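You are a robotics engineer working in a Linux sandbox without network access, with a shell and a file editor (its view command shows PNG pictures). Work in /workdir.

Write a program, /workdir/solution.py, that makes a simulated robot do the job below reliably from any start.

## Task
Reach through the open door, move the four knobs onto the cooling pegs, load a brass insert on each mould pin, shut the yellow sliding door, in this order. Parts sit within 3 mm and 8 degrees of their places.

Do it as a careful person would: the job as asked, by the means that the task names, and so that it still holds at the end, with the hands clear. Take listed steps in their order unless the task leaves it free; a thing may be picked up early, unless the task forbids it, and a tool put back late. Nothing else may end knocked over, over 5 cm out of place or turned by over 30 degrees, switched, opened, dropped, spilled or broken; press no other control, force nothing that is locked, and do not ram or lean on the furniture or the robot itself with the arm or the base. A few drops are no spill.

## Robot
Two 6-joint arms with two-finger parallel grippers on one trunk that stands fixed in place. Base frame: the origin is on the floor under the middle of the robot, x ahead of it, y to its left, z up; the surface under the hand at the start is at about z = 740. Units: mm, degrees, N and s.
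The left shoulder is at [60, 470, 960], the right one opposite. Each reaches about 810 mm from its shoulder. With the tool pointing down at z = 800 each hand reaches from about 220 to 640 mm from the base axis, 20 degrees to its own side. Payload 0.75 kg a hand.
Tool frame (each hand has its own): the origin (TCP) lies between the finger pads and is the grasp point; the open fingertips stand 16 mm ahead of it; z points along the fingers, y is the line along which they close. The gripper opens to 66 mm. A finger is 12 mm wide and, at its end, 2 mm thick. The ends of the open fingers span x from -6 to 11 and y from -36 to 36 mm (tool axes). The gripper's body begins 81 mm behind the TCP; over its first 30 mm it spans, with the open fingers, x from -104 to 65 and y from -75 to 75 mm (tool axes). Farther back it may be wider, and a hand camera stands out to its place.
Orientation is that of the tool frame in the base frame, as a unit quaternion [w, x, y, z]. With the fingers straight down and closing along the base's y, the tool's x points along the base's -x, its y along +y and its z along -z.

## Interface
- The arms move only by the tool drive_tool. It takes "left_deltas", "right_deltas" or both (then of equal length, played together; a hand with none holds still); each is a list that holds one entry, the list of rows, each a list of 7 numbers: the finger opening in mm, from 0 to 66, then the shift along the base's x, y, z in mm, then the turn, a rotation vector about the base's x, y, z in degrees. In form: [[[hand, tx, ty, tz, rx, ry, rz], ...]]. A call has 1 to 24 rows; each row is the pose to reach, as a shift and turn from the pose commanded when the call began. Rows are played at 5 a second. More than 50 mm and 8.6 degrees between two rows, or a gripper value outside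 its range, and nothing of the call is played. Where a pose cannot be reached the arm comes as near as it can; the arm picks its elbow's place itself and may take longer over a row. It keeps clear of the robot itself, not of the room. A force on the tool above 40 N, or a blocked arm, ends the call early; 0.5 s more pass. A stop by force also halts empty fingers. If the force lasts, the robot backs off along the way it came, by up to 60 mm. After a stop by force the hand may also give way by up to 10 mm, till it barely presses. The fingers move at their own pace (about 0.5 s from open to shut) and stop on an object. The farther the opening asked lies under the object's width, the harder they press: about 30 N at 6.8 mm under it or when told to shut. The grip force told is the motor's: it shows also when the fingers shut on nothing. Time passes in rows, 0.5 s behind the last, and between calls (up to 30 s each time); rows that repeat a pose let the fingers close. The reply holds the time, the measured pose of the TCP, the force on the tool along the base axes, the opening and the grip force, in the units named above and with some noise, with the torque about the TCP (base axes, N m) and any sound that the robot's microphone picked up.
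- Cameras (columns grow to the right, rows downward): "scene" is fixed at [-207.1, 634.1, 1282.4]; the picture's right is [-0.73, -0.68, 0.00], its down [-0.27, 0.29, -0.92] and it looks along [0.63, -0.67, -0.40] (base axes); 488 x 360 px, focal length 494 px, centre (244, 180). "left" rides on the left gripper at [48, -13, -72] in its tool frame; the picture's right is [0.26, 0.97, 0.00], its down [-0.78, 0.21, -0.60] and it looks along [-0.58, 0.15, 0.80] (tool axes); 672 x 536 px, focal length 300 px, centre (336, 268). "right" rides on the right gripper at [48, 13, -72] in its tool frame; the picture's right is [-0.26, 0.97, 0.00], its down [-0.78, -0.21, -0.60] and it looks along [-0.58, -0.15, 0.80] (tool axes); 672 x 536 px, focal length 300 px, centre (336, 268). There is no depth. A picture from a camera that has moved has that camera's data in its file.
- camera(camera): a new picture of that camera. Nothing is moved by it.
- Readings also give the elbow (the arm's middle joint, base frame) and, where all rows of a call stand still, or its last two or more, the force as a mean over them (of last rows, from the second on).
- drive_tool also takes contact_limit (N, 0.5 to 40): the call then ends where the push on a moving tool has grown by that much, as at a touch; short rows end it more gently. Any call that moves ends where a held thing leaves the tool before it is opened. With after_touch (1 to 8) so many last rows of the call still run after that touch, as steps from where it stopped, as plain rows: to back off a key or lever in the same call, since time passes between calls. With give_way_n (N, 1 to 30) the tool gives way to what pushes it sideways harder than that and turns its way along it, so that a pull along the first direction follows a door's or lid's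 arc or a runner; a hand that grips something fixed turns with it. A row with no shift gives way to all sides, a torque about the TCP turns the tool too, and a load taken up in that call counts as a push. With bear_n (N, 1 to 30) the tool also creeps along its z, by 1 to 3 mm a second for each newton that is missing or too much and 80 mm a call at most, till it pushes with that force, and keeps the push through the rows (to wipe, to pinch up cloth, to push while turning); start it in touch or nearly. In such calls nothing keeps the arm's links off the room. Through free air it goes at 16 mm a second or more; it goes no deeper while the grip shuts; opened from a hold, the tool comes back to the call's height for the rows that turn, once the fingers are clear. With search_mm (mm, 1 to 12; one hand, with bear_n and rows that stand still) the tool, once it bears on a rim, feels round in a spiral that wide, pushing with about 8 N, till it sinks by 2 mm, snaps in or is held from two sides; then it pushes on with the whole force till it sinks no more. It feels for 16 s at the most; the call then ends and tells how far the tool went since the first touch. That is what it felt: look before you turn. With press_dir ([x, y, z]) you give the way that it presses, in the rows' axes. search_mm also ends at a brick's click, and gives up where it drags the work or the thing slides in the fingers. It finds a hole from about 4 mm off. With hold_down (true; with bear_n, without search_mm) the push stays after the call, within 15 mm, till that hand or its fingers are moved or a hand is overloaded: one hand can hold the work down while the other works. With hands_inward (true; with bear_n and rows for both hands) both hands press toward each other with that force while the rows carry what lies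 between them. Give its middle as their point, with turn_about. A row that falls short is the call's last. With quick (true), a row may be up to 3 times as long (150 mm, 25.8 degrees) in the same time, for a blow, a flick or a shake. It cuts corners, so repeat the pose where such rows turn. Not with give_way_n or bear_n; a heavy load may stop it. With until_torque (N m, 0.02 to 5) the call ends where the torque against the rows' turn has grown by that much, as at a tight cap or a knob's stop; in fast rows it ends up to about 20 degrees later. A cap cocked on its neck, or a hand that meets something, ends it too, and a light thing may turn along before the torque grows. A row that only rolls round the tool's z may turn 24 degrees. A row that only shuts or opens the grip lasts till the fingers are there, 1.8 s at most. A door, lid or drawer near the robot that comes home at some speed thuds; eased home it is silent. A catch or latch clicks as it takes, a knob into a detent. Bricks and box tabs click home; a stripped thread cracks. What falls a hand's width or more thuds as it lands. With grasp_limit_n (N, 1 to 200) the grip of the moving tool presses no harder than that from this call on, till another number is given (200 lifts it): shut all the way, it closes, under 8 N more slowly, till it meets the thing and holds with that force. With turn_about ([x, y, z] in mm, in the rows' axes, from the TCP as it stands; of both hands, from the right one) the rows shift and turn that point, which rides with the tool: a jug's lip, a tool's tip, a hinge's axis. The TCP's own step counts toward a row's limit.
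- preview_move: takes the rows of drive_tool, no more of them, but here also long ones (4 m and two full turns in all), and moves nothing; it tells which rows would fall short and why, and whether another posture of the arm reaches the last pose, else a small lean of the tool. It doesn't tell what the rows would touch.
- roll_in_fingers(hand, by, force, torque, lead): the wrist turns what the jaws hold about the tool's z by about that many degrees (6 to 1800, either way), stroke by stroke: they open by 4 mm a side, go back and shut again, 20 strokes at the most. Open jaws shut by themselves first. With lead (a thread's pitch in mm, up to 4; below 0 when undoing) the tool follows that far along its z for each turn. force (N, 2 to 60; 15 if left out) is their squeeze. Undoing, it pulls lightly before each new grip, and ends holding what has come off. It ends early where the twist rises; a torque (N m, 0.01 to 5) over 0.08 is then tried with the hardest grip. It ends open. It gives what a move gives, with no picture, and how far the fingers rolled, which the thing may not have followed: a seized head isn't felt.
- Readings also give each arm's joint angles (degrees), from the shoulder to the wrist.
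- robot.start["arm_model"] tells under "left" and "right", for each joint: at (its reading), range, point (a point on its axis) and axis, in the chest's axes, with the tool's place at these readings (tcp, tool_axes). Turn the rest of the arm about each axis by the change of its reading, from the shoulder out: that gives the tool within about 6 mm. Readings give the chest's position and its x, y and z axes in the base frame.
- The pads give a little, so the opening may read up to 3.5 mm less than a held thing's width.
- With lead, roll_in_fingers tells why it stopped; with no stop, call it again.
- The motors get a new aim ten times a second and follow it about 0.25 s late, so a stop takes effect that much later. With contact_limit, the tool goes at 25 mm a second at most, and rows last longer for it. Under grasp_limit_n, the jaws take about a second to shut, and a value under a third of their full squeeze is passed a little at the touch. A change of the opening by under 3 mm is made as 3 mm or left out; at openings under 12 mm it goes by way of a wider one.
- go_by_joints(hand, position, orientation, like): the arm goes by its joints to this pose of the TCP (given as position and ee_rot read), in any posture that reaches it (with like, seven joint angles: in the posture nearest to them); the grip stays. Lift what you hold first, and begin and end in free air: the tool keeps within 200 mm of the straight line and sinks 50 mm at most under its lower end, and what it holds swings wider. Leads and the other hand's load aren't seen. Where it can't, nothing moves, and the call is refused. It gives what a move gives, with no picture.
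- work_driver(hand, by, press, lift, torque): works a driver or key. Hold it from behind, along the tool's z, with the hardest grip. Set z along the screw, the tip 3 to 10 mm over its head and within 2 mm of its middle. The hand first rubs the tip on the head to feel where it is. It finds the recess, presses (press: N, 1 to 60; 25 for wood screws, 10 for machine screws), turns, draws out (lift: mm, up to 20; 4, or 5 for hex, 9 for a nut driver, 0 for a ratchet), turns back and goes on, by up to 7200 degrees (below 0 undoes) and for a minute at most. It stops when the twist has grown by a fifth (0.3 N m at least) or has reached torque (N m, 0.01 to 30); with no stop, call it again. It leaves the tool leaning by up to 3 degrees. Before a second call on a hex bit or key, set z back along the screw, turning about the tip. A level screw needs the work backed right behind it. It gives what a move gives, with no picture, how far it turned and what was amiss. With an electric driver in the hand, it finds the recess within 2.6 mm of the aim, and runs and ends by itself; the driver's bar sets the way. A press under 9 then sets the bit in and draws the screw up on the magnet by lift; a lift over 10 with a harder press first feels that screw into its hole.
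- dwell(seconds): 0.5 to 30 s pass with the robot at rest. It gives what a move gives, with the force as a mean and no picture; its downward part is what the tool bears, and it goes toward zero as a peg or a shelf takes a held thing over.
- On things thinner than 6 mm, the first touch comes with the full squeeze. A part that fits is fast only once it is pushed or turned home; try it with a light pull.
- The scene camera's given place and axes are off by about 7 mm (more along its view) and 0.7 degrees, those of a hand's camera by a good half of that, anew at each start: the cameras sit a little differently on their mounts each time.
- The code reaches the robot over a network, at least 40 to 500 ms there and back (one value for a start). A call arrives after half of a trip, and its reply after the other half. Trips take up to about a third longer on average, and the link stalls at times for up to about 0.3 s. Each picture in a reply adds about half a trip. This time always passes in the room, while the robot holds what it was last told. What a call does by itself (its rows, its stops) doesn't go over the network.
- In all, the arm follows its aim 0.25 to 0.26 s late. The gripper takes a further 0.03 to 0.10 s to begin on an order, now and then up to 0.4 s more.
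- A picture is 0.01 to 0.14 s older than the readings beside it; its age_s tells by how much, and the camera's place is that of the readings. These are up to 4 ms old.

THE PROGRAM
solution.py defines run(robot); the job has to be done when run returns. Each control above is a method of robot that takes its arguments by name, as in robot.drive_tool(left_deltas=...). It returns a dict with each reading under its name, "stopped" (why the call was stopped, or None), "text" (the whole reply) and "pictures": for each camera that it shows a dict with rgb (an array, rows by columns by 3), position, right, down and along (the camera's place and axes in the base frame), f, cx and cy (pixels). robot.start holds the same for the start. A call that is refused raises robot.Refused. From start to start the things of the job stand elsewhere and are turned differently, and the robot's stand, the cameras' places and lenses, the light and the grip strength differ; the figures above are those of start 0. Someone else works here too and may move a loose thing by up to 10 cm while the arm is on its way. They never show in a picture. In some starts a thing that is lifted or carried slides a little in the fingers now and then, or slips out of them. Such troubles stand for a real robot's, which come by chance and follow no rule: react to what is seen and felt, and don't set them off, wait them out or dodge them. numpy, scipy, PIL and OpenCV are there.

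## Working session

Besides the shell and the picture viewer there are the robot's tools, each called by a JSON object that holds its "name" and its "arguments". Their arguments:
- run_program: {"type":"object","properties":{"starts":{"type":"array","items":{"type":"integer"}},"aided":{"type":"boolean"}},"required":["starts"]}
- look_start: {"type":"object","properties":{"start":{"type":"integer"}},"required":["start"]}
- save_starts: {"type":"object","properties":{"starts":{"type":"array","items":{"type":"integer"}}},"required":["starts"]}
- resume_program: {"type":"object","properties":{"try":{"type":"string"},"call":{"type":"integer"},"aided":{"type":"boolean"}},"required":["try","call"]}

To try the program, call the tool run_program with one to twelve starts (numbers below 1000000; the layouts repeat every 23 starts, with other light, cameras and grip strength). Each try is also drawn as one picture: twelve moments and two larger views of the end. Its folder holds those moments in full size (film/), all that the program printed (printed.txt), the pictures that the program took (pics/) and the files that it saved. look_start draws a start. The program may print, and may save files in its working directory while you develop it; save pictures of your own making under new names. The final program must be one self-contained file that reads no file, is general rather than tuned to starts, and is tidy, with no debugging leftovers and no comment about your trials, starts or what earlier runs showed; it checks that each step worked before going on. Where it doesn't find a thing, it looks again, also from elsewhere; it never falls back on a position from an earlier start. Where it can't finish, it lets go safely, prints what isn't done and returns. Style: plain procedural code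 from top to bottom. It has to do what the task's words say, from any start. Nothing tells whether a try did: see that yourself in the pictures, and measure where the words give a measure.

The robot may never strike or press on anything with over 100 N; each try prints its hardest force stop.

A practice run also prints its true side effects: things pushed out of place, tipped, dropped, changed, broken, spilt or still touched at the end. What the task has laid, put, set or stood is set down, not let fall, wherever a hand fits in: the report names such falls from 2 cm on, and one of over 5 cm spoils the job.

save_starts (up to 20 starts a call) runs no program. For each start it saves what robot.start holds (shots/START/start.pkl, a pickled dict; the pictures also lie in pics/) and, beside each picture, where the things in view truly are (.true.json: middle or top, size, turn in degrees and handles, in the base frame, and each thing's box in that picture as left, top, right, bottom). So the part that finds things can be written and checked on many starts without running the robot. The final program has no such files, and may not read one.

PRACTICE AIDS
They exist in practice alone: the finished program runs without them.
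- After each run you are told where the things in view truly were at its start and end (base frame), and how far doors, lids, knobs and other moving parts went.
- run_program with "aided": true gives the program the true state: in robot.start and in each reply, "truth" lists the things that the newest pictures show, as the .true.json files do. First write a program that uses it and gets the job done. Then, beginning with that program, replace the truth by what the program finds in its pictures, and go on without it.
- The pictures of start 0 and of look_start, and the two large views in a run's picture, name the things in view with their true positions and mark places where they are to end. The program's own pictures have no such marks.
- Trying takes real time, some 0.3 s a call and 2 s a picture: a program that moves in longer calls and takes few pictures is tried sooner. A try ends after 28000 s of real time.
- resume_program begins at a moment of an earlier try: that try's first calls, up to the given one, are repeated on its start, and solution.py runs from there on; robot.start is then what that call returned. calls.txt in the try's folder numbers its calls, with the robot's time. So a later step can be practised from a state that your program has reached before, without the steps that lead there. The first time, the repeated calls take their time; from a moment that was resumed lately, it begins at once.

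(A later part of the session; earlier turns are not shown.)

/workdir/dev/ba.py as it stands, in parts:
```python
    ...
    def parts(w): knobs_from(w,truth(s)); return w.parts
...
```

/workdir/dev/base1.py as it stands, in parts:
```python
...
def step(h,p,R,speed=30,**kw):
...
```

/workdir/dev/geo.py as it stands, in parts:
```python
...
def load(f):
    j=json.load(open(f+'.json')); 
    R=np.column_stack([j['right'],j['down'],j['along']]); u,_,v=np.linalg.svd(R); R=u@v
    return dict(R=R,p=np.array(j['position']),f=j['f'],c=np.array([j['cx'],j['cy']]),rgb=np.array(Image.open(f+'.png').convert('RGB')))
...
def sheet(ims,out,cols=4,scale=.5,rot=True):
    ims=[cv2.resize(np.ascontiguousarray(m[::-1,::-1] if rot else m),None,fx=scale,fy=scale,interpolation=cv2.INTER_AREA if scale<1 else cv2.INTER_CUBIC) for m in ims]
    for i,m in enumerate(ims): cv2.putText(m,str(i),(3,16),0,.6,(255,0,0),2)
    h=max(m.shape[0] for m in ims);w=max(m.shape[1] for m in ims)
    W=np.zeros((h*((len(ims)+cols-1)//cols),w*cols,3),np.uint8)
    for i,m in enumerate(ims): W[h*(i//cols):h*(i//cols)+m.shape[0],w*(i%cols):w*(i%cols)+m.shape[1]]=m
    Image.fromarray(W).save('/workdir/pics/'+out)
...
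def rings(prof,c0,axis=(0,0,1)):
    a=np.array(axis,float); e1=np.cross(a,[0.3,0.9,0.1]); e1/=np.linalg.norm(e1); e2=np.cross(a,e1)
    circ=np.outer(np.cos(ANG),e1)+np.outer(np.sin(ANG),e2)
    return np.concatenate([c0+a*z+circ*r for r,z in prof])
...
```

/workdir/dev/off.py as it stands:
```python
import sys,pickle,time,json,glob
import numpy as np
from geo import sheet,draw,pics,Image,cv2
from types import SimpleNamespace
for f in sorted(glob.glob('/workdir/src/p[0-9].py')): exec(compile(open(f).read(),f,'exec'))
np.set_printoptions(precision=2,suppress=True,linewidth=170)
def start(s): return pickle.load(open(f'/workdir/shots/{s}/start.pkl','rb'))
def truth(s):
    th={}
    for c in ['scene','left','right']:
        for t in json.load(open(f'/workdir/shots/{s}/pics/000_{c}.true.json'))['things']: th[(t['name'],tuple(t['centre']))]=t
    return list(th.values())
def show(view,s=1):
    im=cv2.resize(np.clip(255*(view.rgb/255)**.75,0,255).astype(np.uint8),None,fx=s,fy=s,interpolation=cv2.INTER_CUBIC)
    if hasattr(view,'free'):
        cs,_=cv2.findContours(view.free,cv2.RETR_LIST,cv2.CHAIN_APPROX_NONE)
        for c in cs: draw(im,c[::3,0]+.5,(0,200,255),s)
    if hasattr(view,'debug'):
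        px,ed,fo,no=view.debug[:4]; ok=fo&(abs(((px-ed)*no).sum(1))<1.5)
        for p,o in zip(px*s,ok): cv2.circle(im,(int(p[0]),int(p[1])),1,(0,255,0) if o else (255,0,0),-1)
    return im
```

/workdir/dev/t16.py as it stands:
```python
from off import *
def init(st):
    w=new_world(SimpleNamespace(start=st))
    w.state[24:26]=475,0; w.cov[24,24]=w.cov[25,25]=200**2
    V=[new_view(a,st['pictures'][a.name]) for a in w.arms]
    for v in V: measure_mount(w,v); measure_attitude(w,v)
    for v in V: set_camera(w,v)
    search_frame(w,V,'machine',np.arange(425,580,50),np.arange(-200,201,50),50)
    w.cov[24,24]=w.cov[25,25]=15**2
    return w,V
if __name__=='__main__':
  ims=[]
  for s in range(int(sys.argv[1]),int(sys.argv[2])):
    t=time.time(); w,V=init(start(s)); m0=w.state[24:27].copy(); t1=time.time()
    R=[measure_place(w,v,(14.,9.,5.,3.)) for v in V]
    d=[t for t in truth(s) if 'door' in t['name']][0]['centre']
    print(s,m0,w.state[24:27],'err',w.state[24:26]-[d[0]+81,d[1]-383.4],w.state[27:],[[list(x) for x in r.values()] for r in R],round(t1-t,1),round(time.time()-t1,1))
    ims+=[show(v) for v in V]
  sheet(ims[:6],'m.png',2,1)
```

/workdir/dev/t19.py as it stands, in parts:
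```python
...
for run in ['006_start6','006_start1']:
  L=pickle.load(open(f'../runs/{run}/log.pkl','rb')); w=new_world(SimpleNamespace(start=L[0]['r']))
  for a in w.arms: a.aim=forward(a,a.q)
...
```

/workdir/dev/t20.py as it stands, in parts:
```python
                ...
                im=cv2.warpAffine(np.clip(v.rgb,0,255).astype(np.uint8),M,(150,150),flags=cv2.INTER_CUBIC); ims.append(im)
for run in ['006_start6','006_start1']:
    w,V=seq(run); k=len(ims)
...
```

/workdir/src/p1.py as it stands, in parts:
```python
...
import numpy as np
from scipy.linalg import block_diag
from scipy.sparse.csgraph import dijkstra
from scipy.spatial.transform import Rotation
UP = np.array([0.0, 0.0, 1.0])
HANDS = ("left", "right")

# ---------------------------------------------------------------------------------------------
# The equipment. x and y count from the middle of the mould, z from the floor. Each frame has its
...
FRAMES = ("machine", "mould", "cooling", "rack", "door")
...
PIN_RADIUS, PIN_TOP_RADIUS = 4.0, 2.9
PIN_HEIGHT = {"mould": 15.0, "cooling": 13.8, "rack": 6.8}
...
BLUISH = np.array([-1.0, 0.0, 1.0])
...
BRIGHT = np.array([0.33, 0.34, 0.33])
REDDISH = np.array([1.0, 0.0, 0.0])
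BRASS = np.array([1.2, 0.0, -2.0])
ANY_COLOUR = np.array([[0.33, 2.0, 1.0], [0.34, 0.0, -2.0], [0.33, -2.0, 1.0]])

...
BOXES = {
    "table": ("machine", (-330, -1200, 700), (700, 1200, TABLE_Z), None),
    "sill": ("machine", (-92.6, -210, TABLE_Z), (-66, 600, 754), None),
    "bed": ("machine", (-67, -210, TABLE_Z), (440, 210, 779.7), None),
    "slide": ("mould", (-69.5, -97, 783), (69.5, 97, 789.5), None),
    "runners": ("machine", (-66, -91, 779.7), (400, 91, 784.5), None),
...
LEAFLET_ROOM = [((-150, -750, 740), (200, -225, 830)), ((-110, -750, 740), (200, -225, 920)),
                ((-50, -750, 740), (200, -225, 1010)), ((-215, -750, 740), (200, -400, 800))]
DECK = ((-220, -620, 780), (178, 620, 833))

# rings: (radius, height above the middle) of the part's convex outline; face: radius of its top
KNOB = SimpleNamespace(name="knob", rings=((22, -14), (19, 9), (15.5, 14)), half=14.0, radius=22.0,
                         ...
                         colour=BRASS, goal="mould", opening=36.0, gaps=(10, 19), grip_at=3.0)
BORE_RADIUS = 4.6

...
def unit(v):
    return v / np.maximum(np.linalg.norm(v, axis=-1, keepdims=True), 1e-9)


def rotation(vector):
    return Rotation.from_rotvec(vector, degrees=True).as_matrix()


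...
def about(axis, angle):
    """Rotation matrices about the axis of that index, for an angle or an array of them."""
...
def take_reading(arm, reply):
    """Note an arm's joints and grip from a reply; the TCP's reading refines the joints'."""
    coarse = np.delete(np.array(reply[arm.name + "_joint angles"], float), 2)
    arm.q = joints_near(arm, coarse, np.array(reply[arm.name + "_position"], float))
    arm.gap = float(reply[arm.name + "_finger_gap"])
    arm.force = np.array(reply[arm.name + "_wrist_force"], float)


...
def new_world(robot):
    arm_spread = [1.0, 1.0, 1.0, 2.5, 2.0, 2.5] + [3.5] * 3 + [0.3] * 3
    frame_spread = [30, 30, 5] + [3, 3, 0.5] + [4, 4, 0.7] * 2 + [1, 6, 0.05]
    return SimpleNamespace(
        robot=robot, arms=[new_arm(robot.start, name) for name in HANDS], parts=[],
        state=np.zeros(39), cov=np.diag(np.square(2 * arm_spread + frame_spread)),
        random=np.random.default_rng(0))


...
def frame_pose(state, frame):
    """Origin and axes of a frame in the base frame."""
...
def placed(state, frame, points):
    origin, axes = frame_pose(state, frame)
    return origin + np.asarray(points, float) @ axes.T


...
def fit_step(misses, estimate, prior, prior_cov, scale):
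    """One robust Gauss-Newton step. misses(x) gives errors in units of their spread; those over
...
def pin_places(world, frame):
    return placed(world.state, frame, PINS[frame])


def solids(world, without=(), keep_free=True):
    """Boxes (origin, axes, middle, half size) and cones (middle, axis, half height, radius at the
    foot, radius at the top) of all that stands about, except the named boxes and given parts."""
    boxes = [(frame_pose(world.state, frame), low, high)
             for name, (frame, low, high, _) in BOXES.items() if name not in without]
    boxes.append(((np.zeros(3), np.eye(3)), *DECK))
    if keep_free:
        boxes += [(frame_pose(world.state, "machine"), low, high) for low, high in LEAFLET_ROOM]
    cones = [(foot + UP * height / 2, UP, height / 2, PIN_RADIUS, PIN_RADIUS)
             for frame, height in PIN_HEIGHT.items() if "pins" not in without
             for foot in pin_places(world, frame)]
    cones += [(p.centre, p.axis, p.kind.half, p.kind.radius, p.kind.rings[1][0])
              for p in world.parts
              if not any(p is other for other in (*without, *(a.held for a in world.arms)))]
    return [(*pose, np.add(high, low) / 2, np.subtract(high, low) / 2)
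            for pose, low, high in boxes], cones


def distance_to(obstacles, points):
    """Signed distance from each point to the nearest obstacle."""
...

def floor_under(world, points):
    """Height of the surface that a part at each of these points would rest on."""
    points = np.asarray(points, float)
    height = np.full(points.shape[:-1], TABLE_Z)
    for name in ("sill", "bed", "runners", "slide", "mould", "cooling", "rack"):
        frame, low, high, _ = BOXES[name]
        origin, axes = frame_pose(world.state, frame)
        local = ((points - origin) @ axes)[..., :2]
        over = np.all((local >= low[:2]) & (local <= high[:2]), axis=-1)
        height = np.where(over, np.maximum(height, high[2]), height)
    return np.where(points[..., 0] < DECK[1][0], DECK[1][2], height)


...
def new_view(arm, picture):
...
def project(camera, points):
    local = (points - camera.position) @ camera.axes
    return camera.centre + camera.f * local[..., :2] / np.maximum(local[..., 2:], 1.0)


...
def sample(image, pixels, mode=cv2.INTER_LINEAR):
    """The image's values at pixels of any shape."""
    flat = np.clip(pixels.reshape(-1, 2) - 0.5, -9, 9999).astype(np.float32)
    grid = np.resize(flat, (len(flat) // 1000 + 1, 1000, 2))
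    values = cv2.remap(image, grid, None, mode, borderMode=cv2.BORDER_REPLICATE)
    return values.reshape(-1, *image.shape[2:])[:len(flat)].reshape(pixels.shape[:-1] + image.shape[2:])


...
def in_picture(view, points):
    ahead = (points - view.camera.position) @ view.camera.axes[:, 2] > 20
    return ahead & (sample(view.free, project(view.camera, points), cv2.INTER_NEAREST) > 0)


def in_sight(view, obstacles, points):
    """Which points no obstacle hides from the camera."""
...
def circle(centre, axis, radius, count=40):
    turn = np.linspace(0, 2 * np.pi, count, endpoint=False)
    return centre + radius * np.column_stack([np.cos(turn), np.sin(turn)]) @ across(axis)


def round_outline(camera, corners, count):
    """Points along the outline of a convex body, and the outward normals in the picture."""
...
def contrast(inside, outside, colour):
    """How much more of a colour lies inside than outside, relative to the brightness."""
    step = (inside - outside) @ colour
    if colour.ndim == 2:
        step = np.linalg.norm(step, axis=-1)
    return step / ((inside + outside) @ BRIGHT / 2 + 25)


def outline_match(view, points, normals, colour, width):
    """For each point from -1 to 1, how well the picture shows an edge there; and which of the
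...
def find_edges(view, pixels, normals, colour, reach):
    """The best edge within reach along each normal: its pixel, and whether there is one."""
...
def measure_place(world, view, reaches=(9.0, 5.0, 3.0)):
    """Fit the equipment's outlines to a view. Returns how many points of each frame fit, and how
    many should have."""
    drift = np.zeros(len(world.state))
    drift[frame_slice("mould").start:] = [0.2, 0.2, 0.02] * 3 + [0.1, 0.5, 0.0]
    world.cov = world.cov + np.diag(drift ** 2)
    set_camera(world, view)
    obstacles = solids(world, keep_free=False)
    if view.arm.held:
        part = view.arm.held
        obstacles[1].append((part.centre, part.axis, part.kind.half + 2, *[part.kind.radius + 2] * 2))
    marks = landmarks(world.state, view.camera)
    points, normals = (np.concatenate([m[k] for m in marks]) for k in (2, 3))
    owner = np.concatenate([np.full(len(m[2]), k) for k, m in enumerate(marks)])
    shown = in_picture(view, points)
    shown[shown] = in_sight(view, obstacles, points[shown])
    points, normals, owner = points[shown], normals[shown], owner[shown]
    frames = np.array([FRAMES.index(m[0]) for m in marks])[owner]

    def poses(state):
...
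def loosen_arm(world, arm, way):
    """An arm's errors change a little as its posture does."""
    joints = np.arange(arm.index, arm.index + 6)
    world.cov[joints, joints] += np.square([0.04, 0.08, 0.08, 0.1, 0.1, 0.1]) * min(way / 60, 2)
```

View /workdir/pics/m.png

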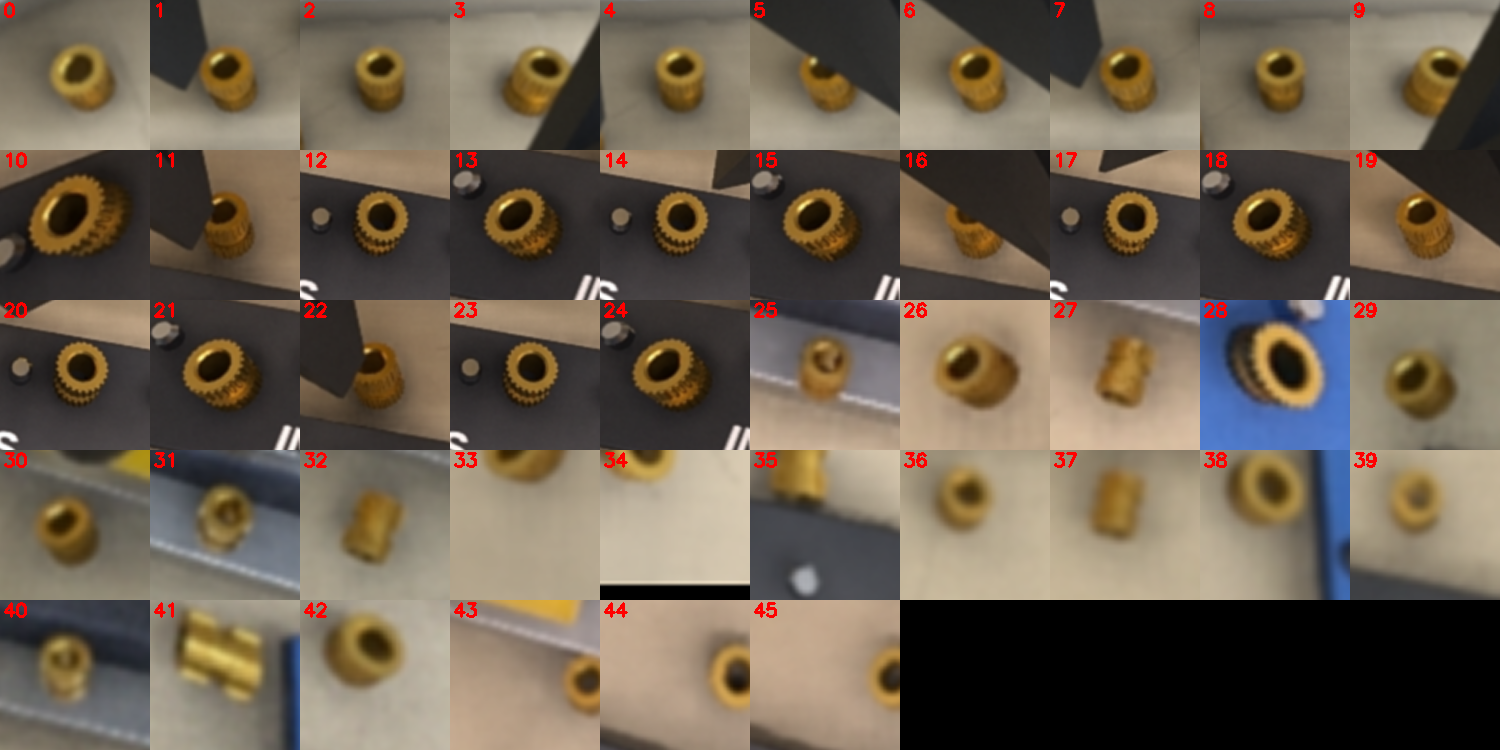

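```bash
cd /workdir; python3 - <<'E'
s=open('src/p1.py').read()
s=s.replace('''ANY_COLOUR = np.array([[0.33, 2.0, 1.0], [0.34, 0.0, -2.0], [0.33, -2.0, 1.0]])''','''PALE_GREY = np.column_stack([BRIGHT + 0.3 * REDDISH, 2 * BLUISH])''')
s=s.replace('''        step = np.linalg.norm(step, axis=-1)
''','''        step = step.max(axis=-1)
''')
s=s.replace('''    """How much more of a colour lies inside than outside, relative to the brightness."""''','''    """How much more of a colour, or of any of several, lies inside than outside, relative to the
    brightness."""''')
a=s.index('# rings: (radius'); b=s.index('BORE_RADIUS =')
s=s[:a]+'''# rings: radius and height above the middle along the part's outline; grip_at: height of the grip
KNOB = SimpleNamespace(name="knob", rings=((22, -14), (19, 9), (15.5, 14)), half=14.0, radius=22.0,
                       colour=PALE_GREY, reversible=False, goal="cooling",
                       opening=60.0, gaps=(30, 47), grip_at=0.0)
INSERT = SimpleNamespace(name="insert", rings=((7.8, -9), (7.8, 9)), half=9.0, radius=8.0,
                         colour=BRASS, reversible=True, goal="mould",
                         opening=34.0, gaps=(9, 19.5), grip_at=3.5)
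'''+s[b:]
s=s.replace("from scipy.linalg import block_diag\n","from scipy.linalg import block_diag\n")
open('src/p1.py','w').write(s)
E
cat > src/p2.py <<'E'


# ---------------------------------------------------------------------------------------------
# Finding the knobs and inserts
# ---------------------------------------------------------------------------------------------
def grid(xs, ys):
    return np.stack(np.meshgrid(xs, ys), axis=-1).reshape(-1, 2)


def resting_height(kind, axis):
    """How far above the floor the middle of a part lies."""
    return max(r * np.hypot(axis[0], axis[1]) - h * axis[2] for r, h in kind.rings)


def postures(kind):
    """The axes with which a part can rest: standing, lying and on its head."""
    (foot, low), (top, high) = kind.rings[:2]
    lying = unit(np.array([high - low, 0.0, top - foot]))
    if kind.reversible:
        return [UP, *(about(2, np.arange(0, 180, 22.5)) @ lying)]
    return [UP, *(about(2, np.arange(0, 360, 30)) @ lying), -UP]


def likeness(view, kind):
    """For each pixel from 0 to 1, how much its surroundings have the colour of such a part."""
    red, green, blue = np.log(view.rgb + 10).transpose(2, 0, 1)
    if kind is INSERT:
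        alike = (green - blue > 0.33) & (green - blue < 1.7) & (red - green > 0.04)
    else:
        alike = (np.abs(red - blue) < 0.25) & (green > np.log(85))
    return cv2.blur(alike.astype(np.float32), (7, 7))


def part_outlines(camera, kind, centre, axis):
    """A part's outline and, if it shows, an insert's bore, each as colour, points and normals."""
    corners = np.concatenate([circle(centre + h * axis, axis, r) for r, h in kind.rings])
    outlines = [(kind.colour, *round_outline(camera, corners, 60))]
    facing = unit(camera.position - centre) @ axis
    if kind is INSERT and abs(facing) > 0.25:
        bore = circle(centre + np.sign(facing) * kind.half * axis, axis, BORE_RADIUS)
        outlines.append((-REDDISH, *round_outline(camera, bore, 24)))
    return outlines


def rough_scores(world, view, kind, spots, axis):
    """How well the picture shows a part that rests on each of these spots with this axis."""
    camera = view.camera
    centres = np.column_stack([spots, floor_under(world, spots) + resting_height(kind, axis)])
    scores = np.full(len(spots), -1.0)
    sight = centres - camera.position
    near = (np.linalg.norm(sight, axis=1) < 520) & (sight @ camera.axes[:, 2] > 35)
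    near[near] = sample(view.likeness[kind.name], project(camera, centres[near])) > 0.15
    if near.any():
        first = unit(np.cross(sight[near], camera.axes[:, 0]))
        turn = np.linspace(0, 2 * np.pi, 20, endpoint=False)[:, None, None]
        outward = np.cos(turn) * first + np.sin(turn) * unit(np.cross(sight[near], first))
        radial = unit(outward - (outward @ axis)[..., None] * axis)
        rims = np.array([h * axis + r * radial for r, h in kind.rings])
        farthest = np.argmax(np.sum(rims * outward, axis=-1), axis=0)
        points = centres[near] + np.take_along_axis(rims, farthest[None, ..., None], 0)[0]
        normals = unit(project(camera, points + outward) - project(camera, points))
        match, shown = outline_match(view, points, normals, kind.colour, 2.5)
        scores[near] = np.sum(match * shown, axis=0) / np.maximum(shown.sum(0), 14)
    return centres, scores


def fit_part(view, obstacles, kind, centre, axis, spread, reaches):
    """Fit a part to a view, from a guess with the covariance of its shift and turn. The score
    tells how well it fits and shown how much of it is in sight, both from 0 to 1."""
    camera = view.camera
    per_mm = view.f / np.linalg.norm(centre - camera.position)
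    estimate, cov = np.zeros(6), spread
    for reach in reaches:
        turn = rotation(estimate[3:])
        outlines = part_outlines(camera, kind, centre + estimate[:3], turn @ axis)
        points, normals = (np.concatenate([o[k] for o in outlines]) for k in (1, 2))
        reach = max(2.0, reach * per_mm)
        edges, found = (np.concatenate(column) for column in zip(
            *(find_edges(view, project(camera, p), n, colour, reach) for colour, p, n in outlines)))
        shown = in_picture(view, points) & in_sight(view, obstacles, points)
        offsets = (points - centre - estimate[:3]) @ turn

        def misses(x):
            pixels = project(camera, centre + x[:3] + offsets @ rotation(x[3:]).T)
            return np.sum((pixels - edges) * normals, axis=1)[found & shown] / 2.0

        estimate, cov = fit_step(misses, estimate, np.zeros(6), spread, reach / 4)
    match = np.concatenate([outline_match(view, p, n, colour, 2.0)[0] for colour, p, n in outlines])
    close = np.zeros(len(points))
    close[found & shown] = np.exp(-(2.0 * misses(estimate) / (0.7 + 0.4 * per_mm)) ** 2)
    merit = np.where(match > 0, match * (0.3 + 0.7 * close), match) * shown
    centre, axis = centre + estimate[:3], rotation(estimate[3:]) @ axis
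    inside = centre + 0.55 * (points[:60] - centre)[shown[:60]]
    alike = sample(view.likeness[kind.name], project(camera, inside)).sum() / max(len(inside), 1)
    return SimpleNamespace(kind=kind, centre=centre, axis=axis, cov=cov, shown=shown[:60].mean(),
                           score=merit[:60].sum() / max(shown[:60].sum(), 1), alike=alike,
                           bore=merit[60:].sum() / 24, distance=view.f / per_mm, doubt=0,
                           debug=(project(camera, points), edges, found & shown, normals))


def resting_spread(axis):
    """The covariance of a guess at a part that rests on a level surface."""
    return np.diag(np.square([3.0, 3.0, 0.3, 0.5, 0.5, 0.5 if abs(axis[2]) > 0.9 else 12.0]))


def merit_of(fit):
    return fit.score * min(1.0, fit.shown / 0.6) + 0.5 * fit.bore + 0.08 * (fit.axis[2] > 0.9)


def best_fit(world, view, obstacles, kind, near):
    """The posture and place near a spot that fit the view best."""
    steps = np.linspace(-1, 1, 9) * (3 + kind.radius / 3)
    spots = near[:2] + grid(steps, steps)
    guesses = []
    for axis in postures(kind):
        centres, scores = rough_scores(world, view, kind, spots, axis)
        guesses.append((scores.max(), centres[np.argmax(scores)], axis))
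    guesses[1:] = sorted(guesses[1:], key=lambda guess: -guess[0])[:2]
    return max((fit_part(view, obstacles, kind, centre, axis, resting_spread(axis), (2.5, 1.5, 1.0))
                for _, centre, axis in guesses), key=merit_of)


def convincing(fit, least):
    return fit.shown > 0.45 and fit.alike > 0.3 and merit_of(fit) > least


def parts_of(world, kind):
    return [part for part in world.parts if part.kind is kind]


def in_the_way(world, view, without=()):
    """The obstacles that may hide something from a view, with what its own hand holds."""
    boxes, cones = solids(world, without, keep_free=False)
    held = view.arm.held
    if held and not any(held is other for other in without):
        cones.append((held.centre, held.axis, held.kind.half + 1.5, *[held.kind.radius + 1.5] * 2))
    return boxes, cones


def check_parts(world, view):
    """Measure the known parts anew, and forget those that are no longer there."""
    for part in sorted(world.parts, key=lambda p: np.linalg.norm(p.centre - view.camera.position)):
        distance = np.linalg.norm(part.centre - view.camera.position)
        if (any(part is arm.held for arm in world.arms) or distance > 1.5 * part.distance + 100
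                or not in_picture(view, part.centre + circle(0, UP, part.kind.radius, 8)).any()):
            continue
        obstacles = in_the_way(world, view, (part, "pins"))
        points = part_outlines(view.camera, part.kind, part.centre, part.axis)[0][1]
        shown = np.mean(in_picture(view, points) & in_sight(view, obstacles, points))
        if shown < 0.5:
            continue
        fit = best_fit(world, view, obstacles, part.kind, part.centre)
        LOG.append(("check", view, part.centre, fit))
        if convincing(fit, 0.4):
            vars(part).update(vars(fit))
        elif shown > 0.75:
            part.doubt += 1
    world.parts = [part for part in world.parts if part.doubt < 2]


def find_parts(world, view, kind, spots):
    """Add the parts of a kind that the view shows on these spots and that aren't known yet."""
    rough = [rough_scores(world, view, kind, spots, axis) for axis in postures(kind)]
    scores, centres = np.max([s for _, s in rough], axis=0), rough[0][0]
    obstacles = in_the_way(world, view, ("pins",))
    hopeful = scores > 0.4
    hopeful[hopeful] = (in_sight(view, obstacles, centres[hopeful] + UP * kind.half)
                        & (distance_to(obstacles, centres[hopeful] + UP * kind.half) > 0))
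    for _ in range(10):
        for part in world.parts:
            hopeful &= (np.linalg.norm(centres - part.centre, axis=1)
                        > 0.9 * (kind.radius + part.kind.radius))
        if not hopeful.any():
            break
        guess = centres[np.argmax(scores * hopeful)]
        hopeful &= np.linalg.norm(centres - guess, axis=1) > kind.radius
        fit = best_fit(world, view, in_the_way(world, view, ("pins",)), kind, guess)
        LOG.append(("find", view, guess, fit))
        apart = all(np.linalg.norm(fit.centre - part.centre) > 0.85 * (kind.radius + part.kind.radius)
                    for part in world.parts)
        if apart and convincing(fit, 0.6):
            world.parts.append(fit)


def study(world, view, reaches=(9.0, 5.0, 3.0)):
    """Take from a view all that it tells about the equipment and the parts."""
    origin, axes = frame_pose(world.state, "machine")
    view.support = measure_place(world, view, reaches)
    for part in world.parts:
        part.centre = placed(world.state, "machine", (part.centre - origin) @ axes)
    view.likeness = {kind.name: likeness(view, kind) for kind in (KNOB, INSERT)}
    if view.arm.held:
        measure_held(world, view)
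    check_parts(world, view)
    if len(parts_of(world, KNOB)) < 4:
        spots = grid(np.arange(-60, 61, 3), np.arange(-81, 82, 3))
        if world.knob_lost:
            spots = grid(np.arange(-320, 200, 4), np.arange(-500, 500, 4))
        find_parts(world, view, KNOB, frame_spots(world, spots))
    find_parts(world, view, INSERT,
               frame_spots(world, grid(np.arange(-320, 200, 2.5), np.arange(-500, 600, 2.5))))


def frame_spots(world, spots):
    return placed(world.state, "machine", np.pad(spots, ((0, 0), (0, 1))))[:, :2]
E
python3 - <<'E'
s=open('/workdir/src/p1.py').read()
s=s.replace('''    obstacles = solids(world, keep_free=False)
    if view.arm.held:
        part = view.arm.held
        obstacles[1].append((part.centre, part.axis, part.kind.half + 2, *[part.kind.radius + 2] * 2))
''','''    obstacles = in_the_way(world, view)
''')
s=s.replace('''        local = ((points - origin) @ axes)[..., :2]
''','''        local = (points[..., :2] - origin[:2]) @ axes[:2, :2]
''')
s=s.replace("        random=np.random.default_rng(0))","        knob_lost=False, random=np.random.default_rng(0))")
s=s.replace('''HANDS = ("left", "right")
''','''HANDS = ("left", "right")
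LOG = []
''')
s=s.replace('''    flat = np.clip(pixels.reshape(-1, 2) - 0.5, -9, 9999).astype(np.float32)
    grid = np.resize(flat, (len(flat) // 1000 + 1, 1000, 2))
    values = cv2.remap(image, grid, None, mode, borderMode=cv2.BORDER_REPLICATE)
''','''    flat = np.clip(pixels.reshape(-1, 2) - 0.5, -9, 9999).astype(np.float32)
    values = cv2.remap(image, np.resize(flat, (len(flat) // 500 + 1, 500, 2)), None, mode,
                       borderMode=cv2.BORDER_REPLICATE)
''')
open('/workdir/src/p1.py','w').write(s)
E
cd dev; cat > t21.py <<'E'
from t16 import *
def rel(w,s,th=None):
    th=th or truth(s); d=[t for t in truth(s) if 'door' in t['name']][0]['centre']; o=np.array([d[0]+81,d[1]-383.4,0])
    return [(t['name'].split()[1],placed(w.state,'machine',np.array(t['centre'])-o),t.get('tilt',0)) for t in th if 'door' not in t['name']]
def crop(v,fit,n=150):
    u=project(v.camera,fit.centre); s=2.*fit.kind.radius*300/np.linalg.norm(fit.centre-v.camera.position)+6; k=n/(2*s)
    M=np.array([[k,0,n/2-(u[0]-.5)*k],[0,k,n/2-(u[1]-.5)*k]]); im=cv2.warpAffine(np.clip(v.rgb,0,255).astype(np.uint8),M,(n,n),flags=cv2.INTER_CUBIC)
    px,ed,fo,no=fit.debug
    for p,o in zip((px-u)*k+n/2,fo): cv2.circle(im,(int(p[0]),int(p[1])),1,(0,255,0) if o else (255,0,0),-1)
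    cv2.putText(im,'%.2f %.2f %.2f'%(merit_of(fit),fit.shown,fit.alike),(2,n-4),0,.45,(255,255,255),1); return im
def report(w,s,ims,bad):
    T=rel(w,s)
    for what,v,g,f in LOG:
        d=[(np.linalg.norm(f.centre-c),t,f.centre-c) for n,c,t in T if n==f.kind.name]; d=min(d,key=lambda x:x[0]) if d else (99,0,0)
        ok=d[0]<7 and (abs(d[1]-90)>45)==(f.axis[2]>.9); acc=convincing(f,.6 if what=='find' else .4)
        STAT.append((f.kind.name,what,ok,merit_of(f),f.shown,f.alike,f.distance,d[0]))
        if ok!=acc: bad.append(crop(v,f)); print('  ',len(bad)-1,what,f.kind.name,'ok' if ok else 'false',round(d[0],1),f.axis,round(f.distance))
    LOG.clear()
STAT=[]
if __name__=='__main__':
    bad=[]
    for run in ['006_start6','006_start1']:
        L=pickle.load(open(f'../runs/{run}/log.pkl','rb')); w,V=init(L[0]['r']); s=int(run.split('start')[1]); t=time.time()
        for v in V: study(w,v,(14.,9.,5.,3.))
        report(w,s,[],bad)
        for e in L:
            if e['kind']=='pic' and e['h']!='scene':
                a=w.arms[HANDS.index(e['h'])]; take_reading(a,e['r']); v=new_view(a,e['pic']); loosen_arm(w,a,100); study(w,v); report(w,s,[],bad)
                print(len(parts_of(w,KNOB)),len(parts_of(w,INSERT)),end='; ')
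        print(time.time()-t)
        for p in w.parts: print(p.kind.name,min((p.centre-c for n,c,t in rel(w,s)),key=np.linalg.norm),p.axis,round(merit_of(p),2))
    for k in ['knob','insert']:
        for ok in (True,False): print(k,ok,np.sort([x[3] for x in STAT if x[0]==k and x[2]==ok])[::1 if ok else -1][:25])
    sheet(bad[:60],'m.png',10,1,False)
E
python3 t21.py
```

```text
   0 find knob ok 2.0 [0. 0. 1.] 432
   1 find knob ok 6.3 [ 0. -0.  1.] 439
   2 find knob false 83.3 [-0.03  0.99 -0.13] 383
   3 check insert false 61.4 [0.71 0.71 0.  ] 519
   4 check insert false 68.2 [-0. -0.  1.] 323
5 5;    5 check knob false 82.3 [-0.02  0.99 -0.13] 220
   6 check insert false 69.1 [ 0. -0.  1.] 279
5 5; 5 5;    7 check knob ok 6.2 [ 0. -0.  1.] 175
5 5; 5 5; 5 5;    8 check insert false 65.6 [ 0. -0.  1.] 289
5 5;    9 check knob false 6.7 [ 0. -0. -1.] 296
   10 find insert false 425.1 [-0.  0.  1.] 494
5 6; 5 6;    11 check insert false 69.0 [-0. -0.  1.] 218
   12 check knob false 14.0 [ 0. -0.  1.] 275
4 6; 4 6; 4 6; 4 6;    13 check insert false 68.9 [ 0. -0.  1.] 217
   14 check knob false 8.2 [-0. -0.  1.] 270
4 6;    15 check knob false 7.7 [ 0. -0. -1.] 461
   16 find insert false 210.3 [0. 0. 1.] 424
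   17 find insert false 222.9 [0. 0. 1.] 438
4 8; 4 8; 4 7; 4 7; 4 7; 4 7; 4 7; 4 7; 4 7; 4 7;    18 check knob ok 5.3 [-0. -0.  1.] 252
4 7; 4 7; 3 7;    19 check knob ok 2.4 [-0. -0.  1.] 300
   20 check knob false 10.5 [ 0.  0. -1.] 333
3 7;    21 find insert false 7.8 [0.36 0.93 0.  ] 361
3 7;    22 check knob false 21.0 [-0. -0.  1.] 336
   23 find insert false 144.6 [ 0.35  0.94 -0.  ] 427
3 8;    24 check insert false 72.2 [-0.74  0.67 -0.  ] 367
   25 find knob ok 6.0 [-0. -0.  1.] 246
   26 find insert false 7.4 [ 0.29  0.96 -0.  ] 462
   27 find insert false 7.8 [ 0.17  0.99 -0.  ] 345
   28 find insert false 6.5 [0.33 0.94 0.  ] 319
3 8; 4 7; 79.75590372085571
knob [  8.26 -19.34   0.09] [-0. -0.  1.] 0.43
insert [-0.66 -0.89 -0.01] [ 0. -0.  1.] 0.9
insert [-1.08 -1.61  0.03] [0. 0. 1.] 1.27
insert [-0.78 -1.96  0.04] [0. 0. 1.] 1.07
insert [-0.96 -2.53  0.04] [0. 0. 1.] 0.84
insert [53.46 46.82 12.79] [-0.74  0.67 -0.  ] 0.53
knob [3.49 1.59 0.07] [-0. -0.  1.] 0.51
knob [0.58 0.02 0.01] [-0.  0.  1.] 0.91
insert [ 32.46  61.44 -60.31] [0. 0. 1.] 0.67
insert [ 46.7   52.87 -60.3 ] [0. 0. 1.] 0.61
knob [ 0.77 -0.51 -0.  ] [-0. -0.  1.] 0.77
4 4; 4 4; 4 4; 4 4; 4 4; 4 4;    29 find insert false 78.1 [-0.01  1.   -0.  ] 308
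4 5; 4 5;    30 find insert false 532.6 [0. 0. 1.] 499
4 6;    31 check insert false 73.6 [ 0. -0.  1.] 224
4 6; 4 6; 4 6; 4 6; 4 5; 4 5;    32 find insert false 214.8 [-0. -0.  1.] 445
4 6; 4 6; 4 6; 4 6; 4 6; 4 6; 4 6; 4 5; 4 5; 4 5;    33 find insert false 287.5 [0. 0. 1.] 337
4 6;    34 check insert false 286.3 [-0.41  0.91 -0.  ] 338
   35 find knob ok 2.1 [-0.  0.  1.] 247
3 6;    36 check knob ok 4.8 [ 0. -0.  1.] 304
   37 check insert false 287.9 [-0.5   0.87 -0.  ] 339
3 6;    38 find insert false 10.0 [-0.  0.  1.] 481
3 6;    39 find knob false 13.9 [0. 0. 1.] 230
3 6;    40 check insert false 2.0 [0.25 0.97 0.  ] 419
   41 find insert false 12.4 [ 0.29  0.96 -0.  ] 432
3 6; 4 5; 75.98063588142395
insert [-0.18 -1.16 -0.01] [ 0. -0.  1.] 1.32
insert [-1.34 -1.09  0.05] [0. 0. 1.] 1.03
insert [ 0.09 -0.01  0.  ] [-0. -0.  1.] 1.42
insert [-0.37  1.61 -1.14] [0.25 0.97 0.  ] 0.69
knob [4.28 0.8  0.06] [ 0. -0.  1.] 0.41
knob [ 0.72 -0.59  0.03] [-0. -0.  1.] 0.88
insert [ -95.54 -191.97  -12.  ] [-0. -0.  1.] 0.69
knob [ 0.72 -0.52  0.07] [-0.  0.  1.] 0.79
knob [ 1.16 -0.35  0.04] [-0. -0.  1.] 0.89
knob True [0.28 0.34 0.35 0.38 0.39 0.41 0.41 0.45 0.45 0.46 0.47 0.48 0.49 0.5  0.51 0.51 0.52 0.53 0.54 0.56 0.59 0.6  0.61 0.61 0.62]
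knob False [0.64 0.61 0.55 0.54 0.54 0.53 0.52 0.52 0.52 0.5  0.5  0.49 0.44 0.44 0.43 0.43 0.43 0.43 0.42 0.42 0.42 0.42 0.41 0.41 0.4 ]
insert True [0.69 0.83 0.83 0.84 0.84 0.84 0.86 0.87 0.9  0.91 0.92 0.94 0.94 1.03 1.04 1.07 1.07 1.11 1.11 1.13 1.14 1.15 1.15 1.16 1.17]
insert False [0.87 0.8  0.8  0.8  0.75 0.75 0.72 0.71 0.71 0.7  0.69 0.69 0.67 0.67 0.67 0.66 0.66 0.64 0.63 0.62 0.62 0.62 0.62 0.61 0.61]
```

View /workdir/pics/m.png

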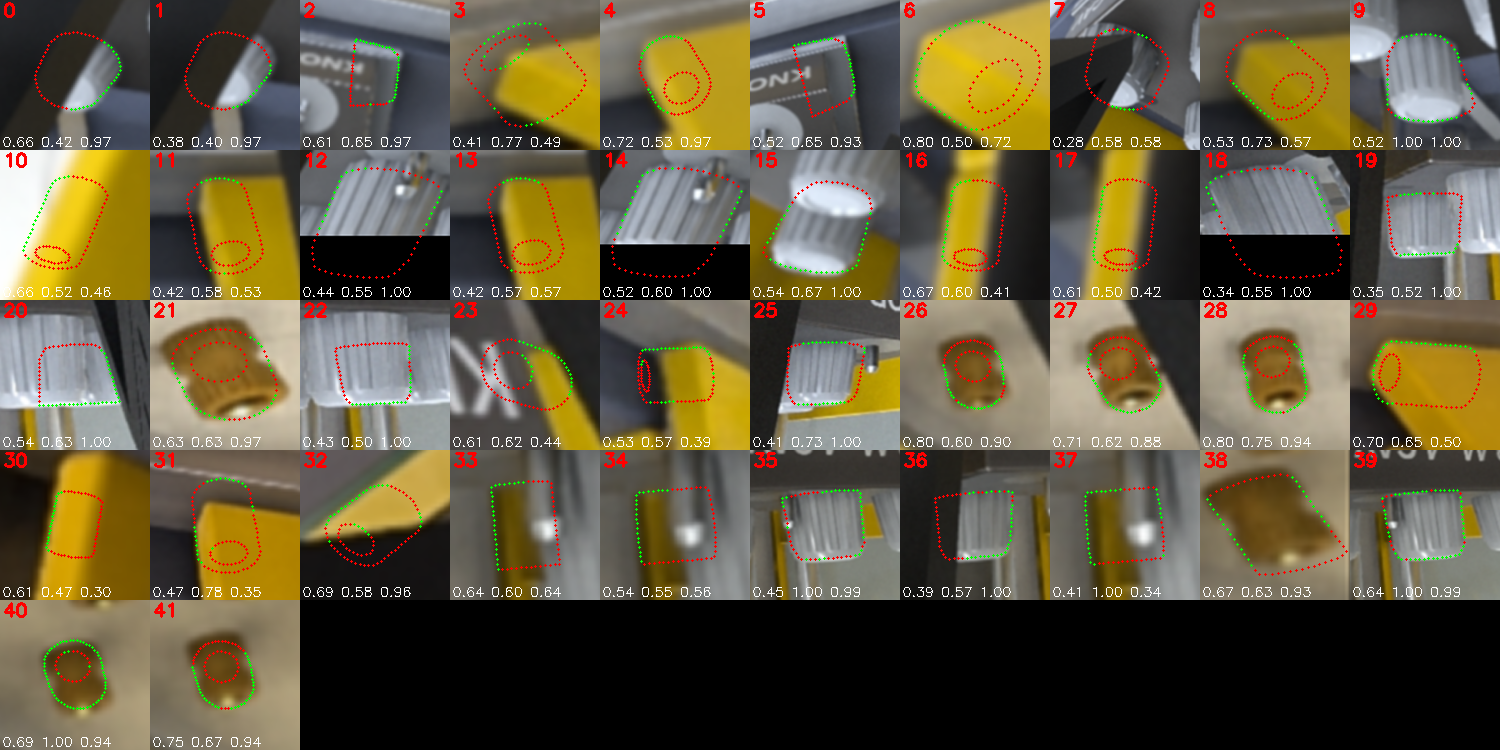

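```bash
cd /workdir; python3 - <<'E'
s=open('src/p1.py').read()
a=s.index('def solids('); b=s.index('def floor_under(')
s=s[:a]+'''def among(thing, things):
    return any(thing is other for other in things)


def part_cone(part, grown=0.0):
    kind = part.kind
    return part.centre, part.axis, kind.half + grown, kind.radius + grown, kind.rings[1][0] + grown


def solids(world, without=(), extra=(), keep_free=True):
    """All that stands about, except the named boxes and the given parts: boxes (axes, middle along
    them, half size) and cones (middle, axis, half height, radius at the foot and at the top)."""
    poses = {frame: frame_pose(world.state, frame) for frame in FRAMES}
    boxes = [(poses[frame], low, high) for name, (frame, low, high, _) in BOXES.items()
             if name not in without] + [((np.zeros(3), np.eye(3)), *DECK)]
    if keep_free:
        boxes += [(poses["machine"], low, high) for low, high in LEAFLET_ROOM]
    boxes = [(axes, origin @ axes + np.add(high, low) / 2, np.subtract(high, low) / 2)
             for (origin, axes), low, high in boxes]
    cones = [(arm.shoulder - 100 * UP, UP, 120, 70, 70) for arm in world.arms] + list(extra)
    cones += [(foot + UP * height / 2, UP, height / 2, PIN_RADIUS, PIN_RADIUS)
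              for frame, height in PIN_HEIGHT.items() if "pins" not in without
              for foot in pin_places(world, frame)]
    cones += [part_cone(part) for part in world.parts
              if not among(part, [*without, *(arm.held for arm in world.arms)])]
    return [[np.array(column, np.float32) for column in zip(*rows)] for rows in (boxes, cones)]


def distance_to(obstacles, points):
    """Signed distance from each point to the nearest obstacle."""
    (axes, middles, halves), (centres, directions, heights, feet, tops) = obstacles
    flat = points.reshape(-1, 3).astype(np.float32).T
    out = np.abs(axes.transpose(2, 0, 1) @ flat - middles.T[..., None]) - halves.T[..., None]
    boxes = np.sqrt(np.square(np.maximum(out, 0)).sum(0)) + np.minimum(out.max(0), 0)
    offsets = flat[:, None] - centres.T[..., None]
    along = (offsets * directions.T[..., None]).sum(0)
    rise = np.clip(0.5 + along / (2 * heights[:, None]), 0, 1)
    side = (np.sqrt(np.maximum(np.square(offsets).sum(0) - along ** 2, 0))
            - feet[:, None] - (tops - feet)[:, None] * rise)
    end = np.abs(along) - heights[:, None]
    cones = (np.sqrt(np.maximum(side, 0) ** 2 + np.maximum(end, 0) ** 2)
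             + np.minimum(np.maximum(side, end), 0))
    return np.minimum(boxes.min(0), cones.min(0)).reshape(points.shape[:-1])


'''+s[b:]
open('src/p1.py','w').write(s)
s=open('src/p2.py').read()
s=s.replace("(green - blue < 1.7)","(green - blue < 1.4)")
s=s.replace('''    near = (np.linalg.norm(sight, axis=1) < 520) & (sight @ camera.axes[:, 2] > 35)
''','''    near = well_placed(view, centres)
''')
s=s.replace('''def rough_scores(''','''def well_placed(view, points):
    """Which points the camera sees from near enough and from well above."""
    sight = points - view.camera.position
    distance = np.linalg.norm(sight, axis=-1)
    return (distance < 480) & (sight @ view.camera.axes[:, 2] > 35) & (-sight[..., 2] > 0.4 * distance)


def rough_scores(''')
a=s.index('    return SimpleNamespace(kind=kind, centre=centre'); b=s.index('def resting_spread')
s=s[:a]+'''    score = merit[:60].sum() / max(shown[:60].sum(), 30) + merit[60:].sum() / 48
    return SimpleNamespace(kind=kind, centre=centre, axis=axis, cov=cov, shown=shown[:60].mean(),
                           score=score * min(1.0, alike / 0.4), distance=view.f / per_mm, doubt=0,
                           debug=(project(camera, points), edges, found & shown, normals))


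'''+s[b:]
a=s.index('def merit_of'); b=s.index('def study')
s=s[:a]+'''def best_fit(world, view, obstacles, kind, near, axes):
    """The place near a spot, and the posture among these, that fit the view best."""
    steps = np.linspace(-1, 1, 9) * (3 + kind.radius / 3)
    spots = near[:2] + grid(steps, steps)
    guesses = []
    for axis in axes:
        centres, scores = rough_scores(world, view, kind, spots, axis)
        guesses.append((scores.max(), centres[np.argmax(scores)], axis))
    guesses[1:] = sorted(guesses[1:], key=lambda guess: -guess[0])[:2]
    fits = [fit_part(view, obstacles, kind, centre, axis, resting_spread(axis), (2.5, 1.5, 1.0))
            for _, centre, axis in guesses]
    return max(fits, key=lambda fit: fit.score * min(1.0, fit.shown + 0.25) + 0.1 * fit.axis[2])


def parts_of(world, kind):
    return [part for part in world.parts if part.kind is kind]


def in_the_way(world, view, without=()):
    """The obstacles that may hide something from a view, with what its own hand holds."""
    held = view.arm.held
    extra = [part_cone(held, 1.5)] if held and not among(held, without) else []
    return solids(world, without, extra, keep_free=False)


def check_part(world, view, part):
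    """Measure a known part anew if the view shows it well; doubt it if it isn't there."""
    distance = np.linalg.norm(part.centre - view.camera.position)
    points = part_outlines(view.camera, part.kind, part.centre, part.axis)[0][1]
    if not well_placed(view, part.centre) or in_picture(view, points).mean() < 0.5:
        return
    obstacles = in_the_way(world, view, (part, "pins"))
    shown = np.mean(in_picture(view, points) & in_sight(view, obstacles, points))
    if shown < (0.5 if distance < 150 else 0.7):
        return
    fit = best_fit(world, view, obstacles, part.kind, part.centre, [part.axis])
    if fit.score < part.kind.sure and (part.kind is INSERT or world.knob_lost):
        fit = best_fit(world, view, obstacles, part.kind, part.centre, postures(part.kind))
    LOG.append(("check", view, part.centre, fit))
    if fit.score > 0.7 * part.kind.sure:
        moved = np.linalg.norm(fit.centre - part.centre) > 5 and fit.score > part.kind.sure
        if moved or distance < max(150, 1.2 * part.distance):
            vars(part).update(vars(fit), view=view)
        part.doubt = 0
    elif shown > 0.75:
        part.doubt += 1


def find_parts(world, view, kind, spots, axes):
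    """Add the parts of a kind that the view shows on these spots and that aren't known yet."""
    spots = placed(world.state, "machine", np.pad(spots, ((0, 0), (0, 1))))[:, :2]
    centres = np.column_stack([spots, floor_under(world, spots) + kind.half])
    hopeful = well_placed(view, centres) & in_picture(view, centres)
    hopeful &= sample(view.likeness[kind.name], project(view.camera, centres)) > 0.15
    obstacles, centres = in_the_way(world, view, ("pins",)), centres[hopeful]
    centres = centres[distance_to(obstacles, centres + UP * kind.radius) > 0.6 * kind.radius]
    scores = np.max([rough_scores(world, view, kind, centres[:, :2], axis)[1] for axis in axes], 0)
    centres, scores = centres[scores > 0.4], scores[scores > 0.4]
    scores *= in_sight(view, obstacles, centres + UP * kind.half)
    for _ in range(10):
        if not scores.any():
            break
        guess = centres[np.argmax(scores)]
        fit = best_fit(world, view, in_the_way(world, view, ("pins",)), kind, guess, axes)
        LOG.append(("find", view, guess, fit))
        apart = all(np.linalg.norm(fit.centre - part.centre) > 0.85 * (kind.radius + part.kind.radius)
                    for part in world.parts)
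        real = apart and fit.shown > 0.7 and fit.score > kind.sure
        if real:
            fit.view = view
            world.parts.append(fit)
        scores[np.linalg.norm(centres - guess, axis=1) < kind.radius * (1.7 if real else 0.8)] = 0


def study(world, view, reaches=(9.0, 5.0, 3.0)):
    """Take from a view all that it tells about the equipment and the parts."""
    origin, axes = frame_pose(world.state, "machine")
    view.support = measure_place(world, view, reaches)
    for part in world.parts:
        part.centre = placed(world.state, "machine", (part.centre - origin) @ axes)
    view.likeness = {kind.name: likeness(view, kind) for kind in (KNOB, INSERT)}
    if view.arm.held:
        measure_held(world, view)
    for part in sorted(world.parts, key=lambda p: np.linalg.norm(p.centre - view.camera.position)):
        if not among(part, [arm.held for arm in world.arms]):
            check_part(world, view, part)
    world.parts = [part for part in world.parts if part.doubt < 2]
    if len(parts_of(world, KNOB)) < 4:
        find_parts(world, view, KNOB, grid(range(-60, 61, 3), range(-81, 82, 3)), [UP])
    if len(parts_of(world, KNOB)) < 4 and world.knob_lost:
        find_parts(world, view, KNOB, grid(range(-320, 200, 4), range(-500, 600, 4)), postures(KNOB))
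    find_parts(world, view, INSERT, grid(range(-320, 200, 3), range(-500, 600, 3)), postures(INSERT))
'''
open('src/p2.py','w').write(s)
s=open('src/p1.py').read()
s=s.replace('''colour=PALE_GREY, reversible=False,''','''colour=PALE_GREY, sure=0.6, reversible=False,''').replace('''colour=BRASS, reversible=True,''','''colour=BRASS, sure=0.7, reversible=True,''')
open('src/p1.py','w').write(s)
s=open('dev/t21.py').read()
s=s.replace("'%.2f %.2f %.2f'%(merit_of(fit),fit.shown,fit.alike)","'%.2f %.2f'%(fit.score,fit.shown)").replace("acc=convincing(f,.6 if what=='find' else .4)","acc=(f.score>f.kind.sure and f.shown>.7) if what=='find' else f.score>.7*f.kind.sure").replace("merit_of(f),f.shown,f.alike","f.score,f.shown,0").replace("merit_of(p)","p.score").replace("x[2]==ok]","x[2]==ok and x[4]>.7]")
open('dev/t21.py','w').write(s)
E
cd dev; python3 t21.py
```

```text
4 4; 4 4; 4 4; 4 4; 4 4; 4 4;    0 find insert ok 3.7 [-0.  0.  1.] 270
4 4; 4 4; 4 4; 4 4; 4 4; 4 4; 4 4; 4 4; 4 4; 4 4; 4 4; 4 4; 4 4; 4 4; 4 4; 4 4; 4 4; 4 4; 4 4; 4 4; 4 4; 4 4; 4 4; 4 4;    1 find insert false 6.0 [0.33 0.94 0.  ] 319
4 4;    2 find insert ok 5.0 [-0. -0.  1.] 264
4 4; 10.339931964874268
knob [-0.35  0.07  0.17] [-0. -0.  1.] 0.7
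knob [0.29 2.6  0.04] [0. 0. 1.] 0.58
insert [-0.66 -0.92  0.04] [-0.01 -0.    1.  ] 0.82
insert [-0.34  0.19  0.01] [-0.01 -0.    1.  ] 1.26
insert [-0.05  0.08  0.01] [-0.01 -0.    1.  ] 1.3
insert [0.17 0.38 0.01] [-0. -0.  1.] 1.23
knob [0.48 2.   0.16] [ 0. -0.  1.] 0.76
knob [0.65 1.74 0.2 ] [-0.  0.  1.] 0.72
   3 find knob ok 4.1 [0. 0. 1.] 402
   4 find knob ok 5.0 [-0.  0.  1.] 382
3 4;    5 find knob ok 1.6 [0. 0. 1.] 233
3 4; 4 4; 4 4; 4 4; 4 4; 4 4; 4 4; 4 4; 4 4; 4 4; 4 4; 4 4; 4 4; 4 4; 4 4; 4 4; 4 4; 4 4; 4 4; 4 4;    6 find insert false 5.8 [0.14 0.99 0.  ] 440
4 4; 4 4; 4 4; 4 4; 4 4; 4 4; 4 4; 4 4; 4 4; 4 4; 4 4; 9.974958419799805
insert [-0.51 -0.61  0.05] [-0.01 -0.    1.  ] 1.36
insert [-0.57 -0.09  0.01] [-0. -0.  1.] 1.36
insert [-0.51  0.52  0.06] [-0.   -0.01  1.  ] 1.34
insert [-0.4  -0.07  0.02] [-0. -0.  1.] 1.34
knob [ 0.05 -1.04  0.19] [-0.  0.  1.] 0.77
knob [-0.75 -0.64  0.11] [-0. -0.  1.] 0.63
knob [-0.06 -0.6   0.12] [-0. -0.  1.] 0.84
knob [ 0.03 -0.24  0.04] [-0.  0.  1.] 0.66
knob True [0.52 0.53 0.56 0.56 0.58 0.63 0.64 0.66 0.66 0.66 0.67 0.67 0.69 0.7  0.71 0.71 0.72 0.72 0.72 0.73 0.73 0.74 0.74 0.74 0.74]
knob False [0.5  0.33 0.27 0.24]
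insert True [0.76 0.81 0.82 0.9  1.07 1.08 1.1  1.12 1.13 1.13 1.15 1.16 1.18 1.19 1.19 1.19 1.2  1.2  1.2  1.2  1.2  1.2  1.2  1.2  1.21]
insert False [0.75 0.74 0.55 0.53 0.5  0.49 0.47 0.47 0.46 0.44 0.43 0.43 0.41 0.41 0.39 0.39 0.39 0.39 0.38 0.37 0.37 0.37 0.36 0.36 0.35]
```

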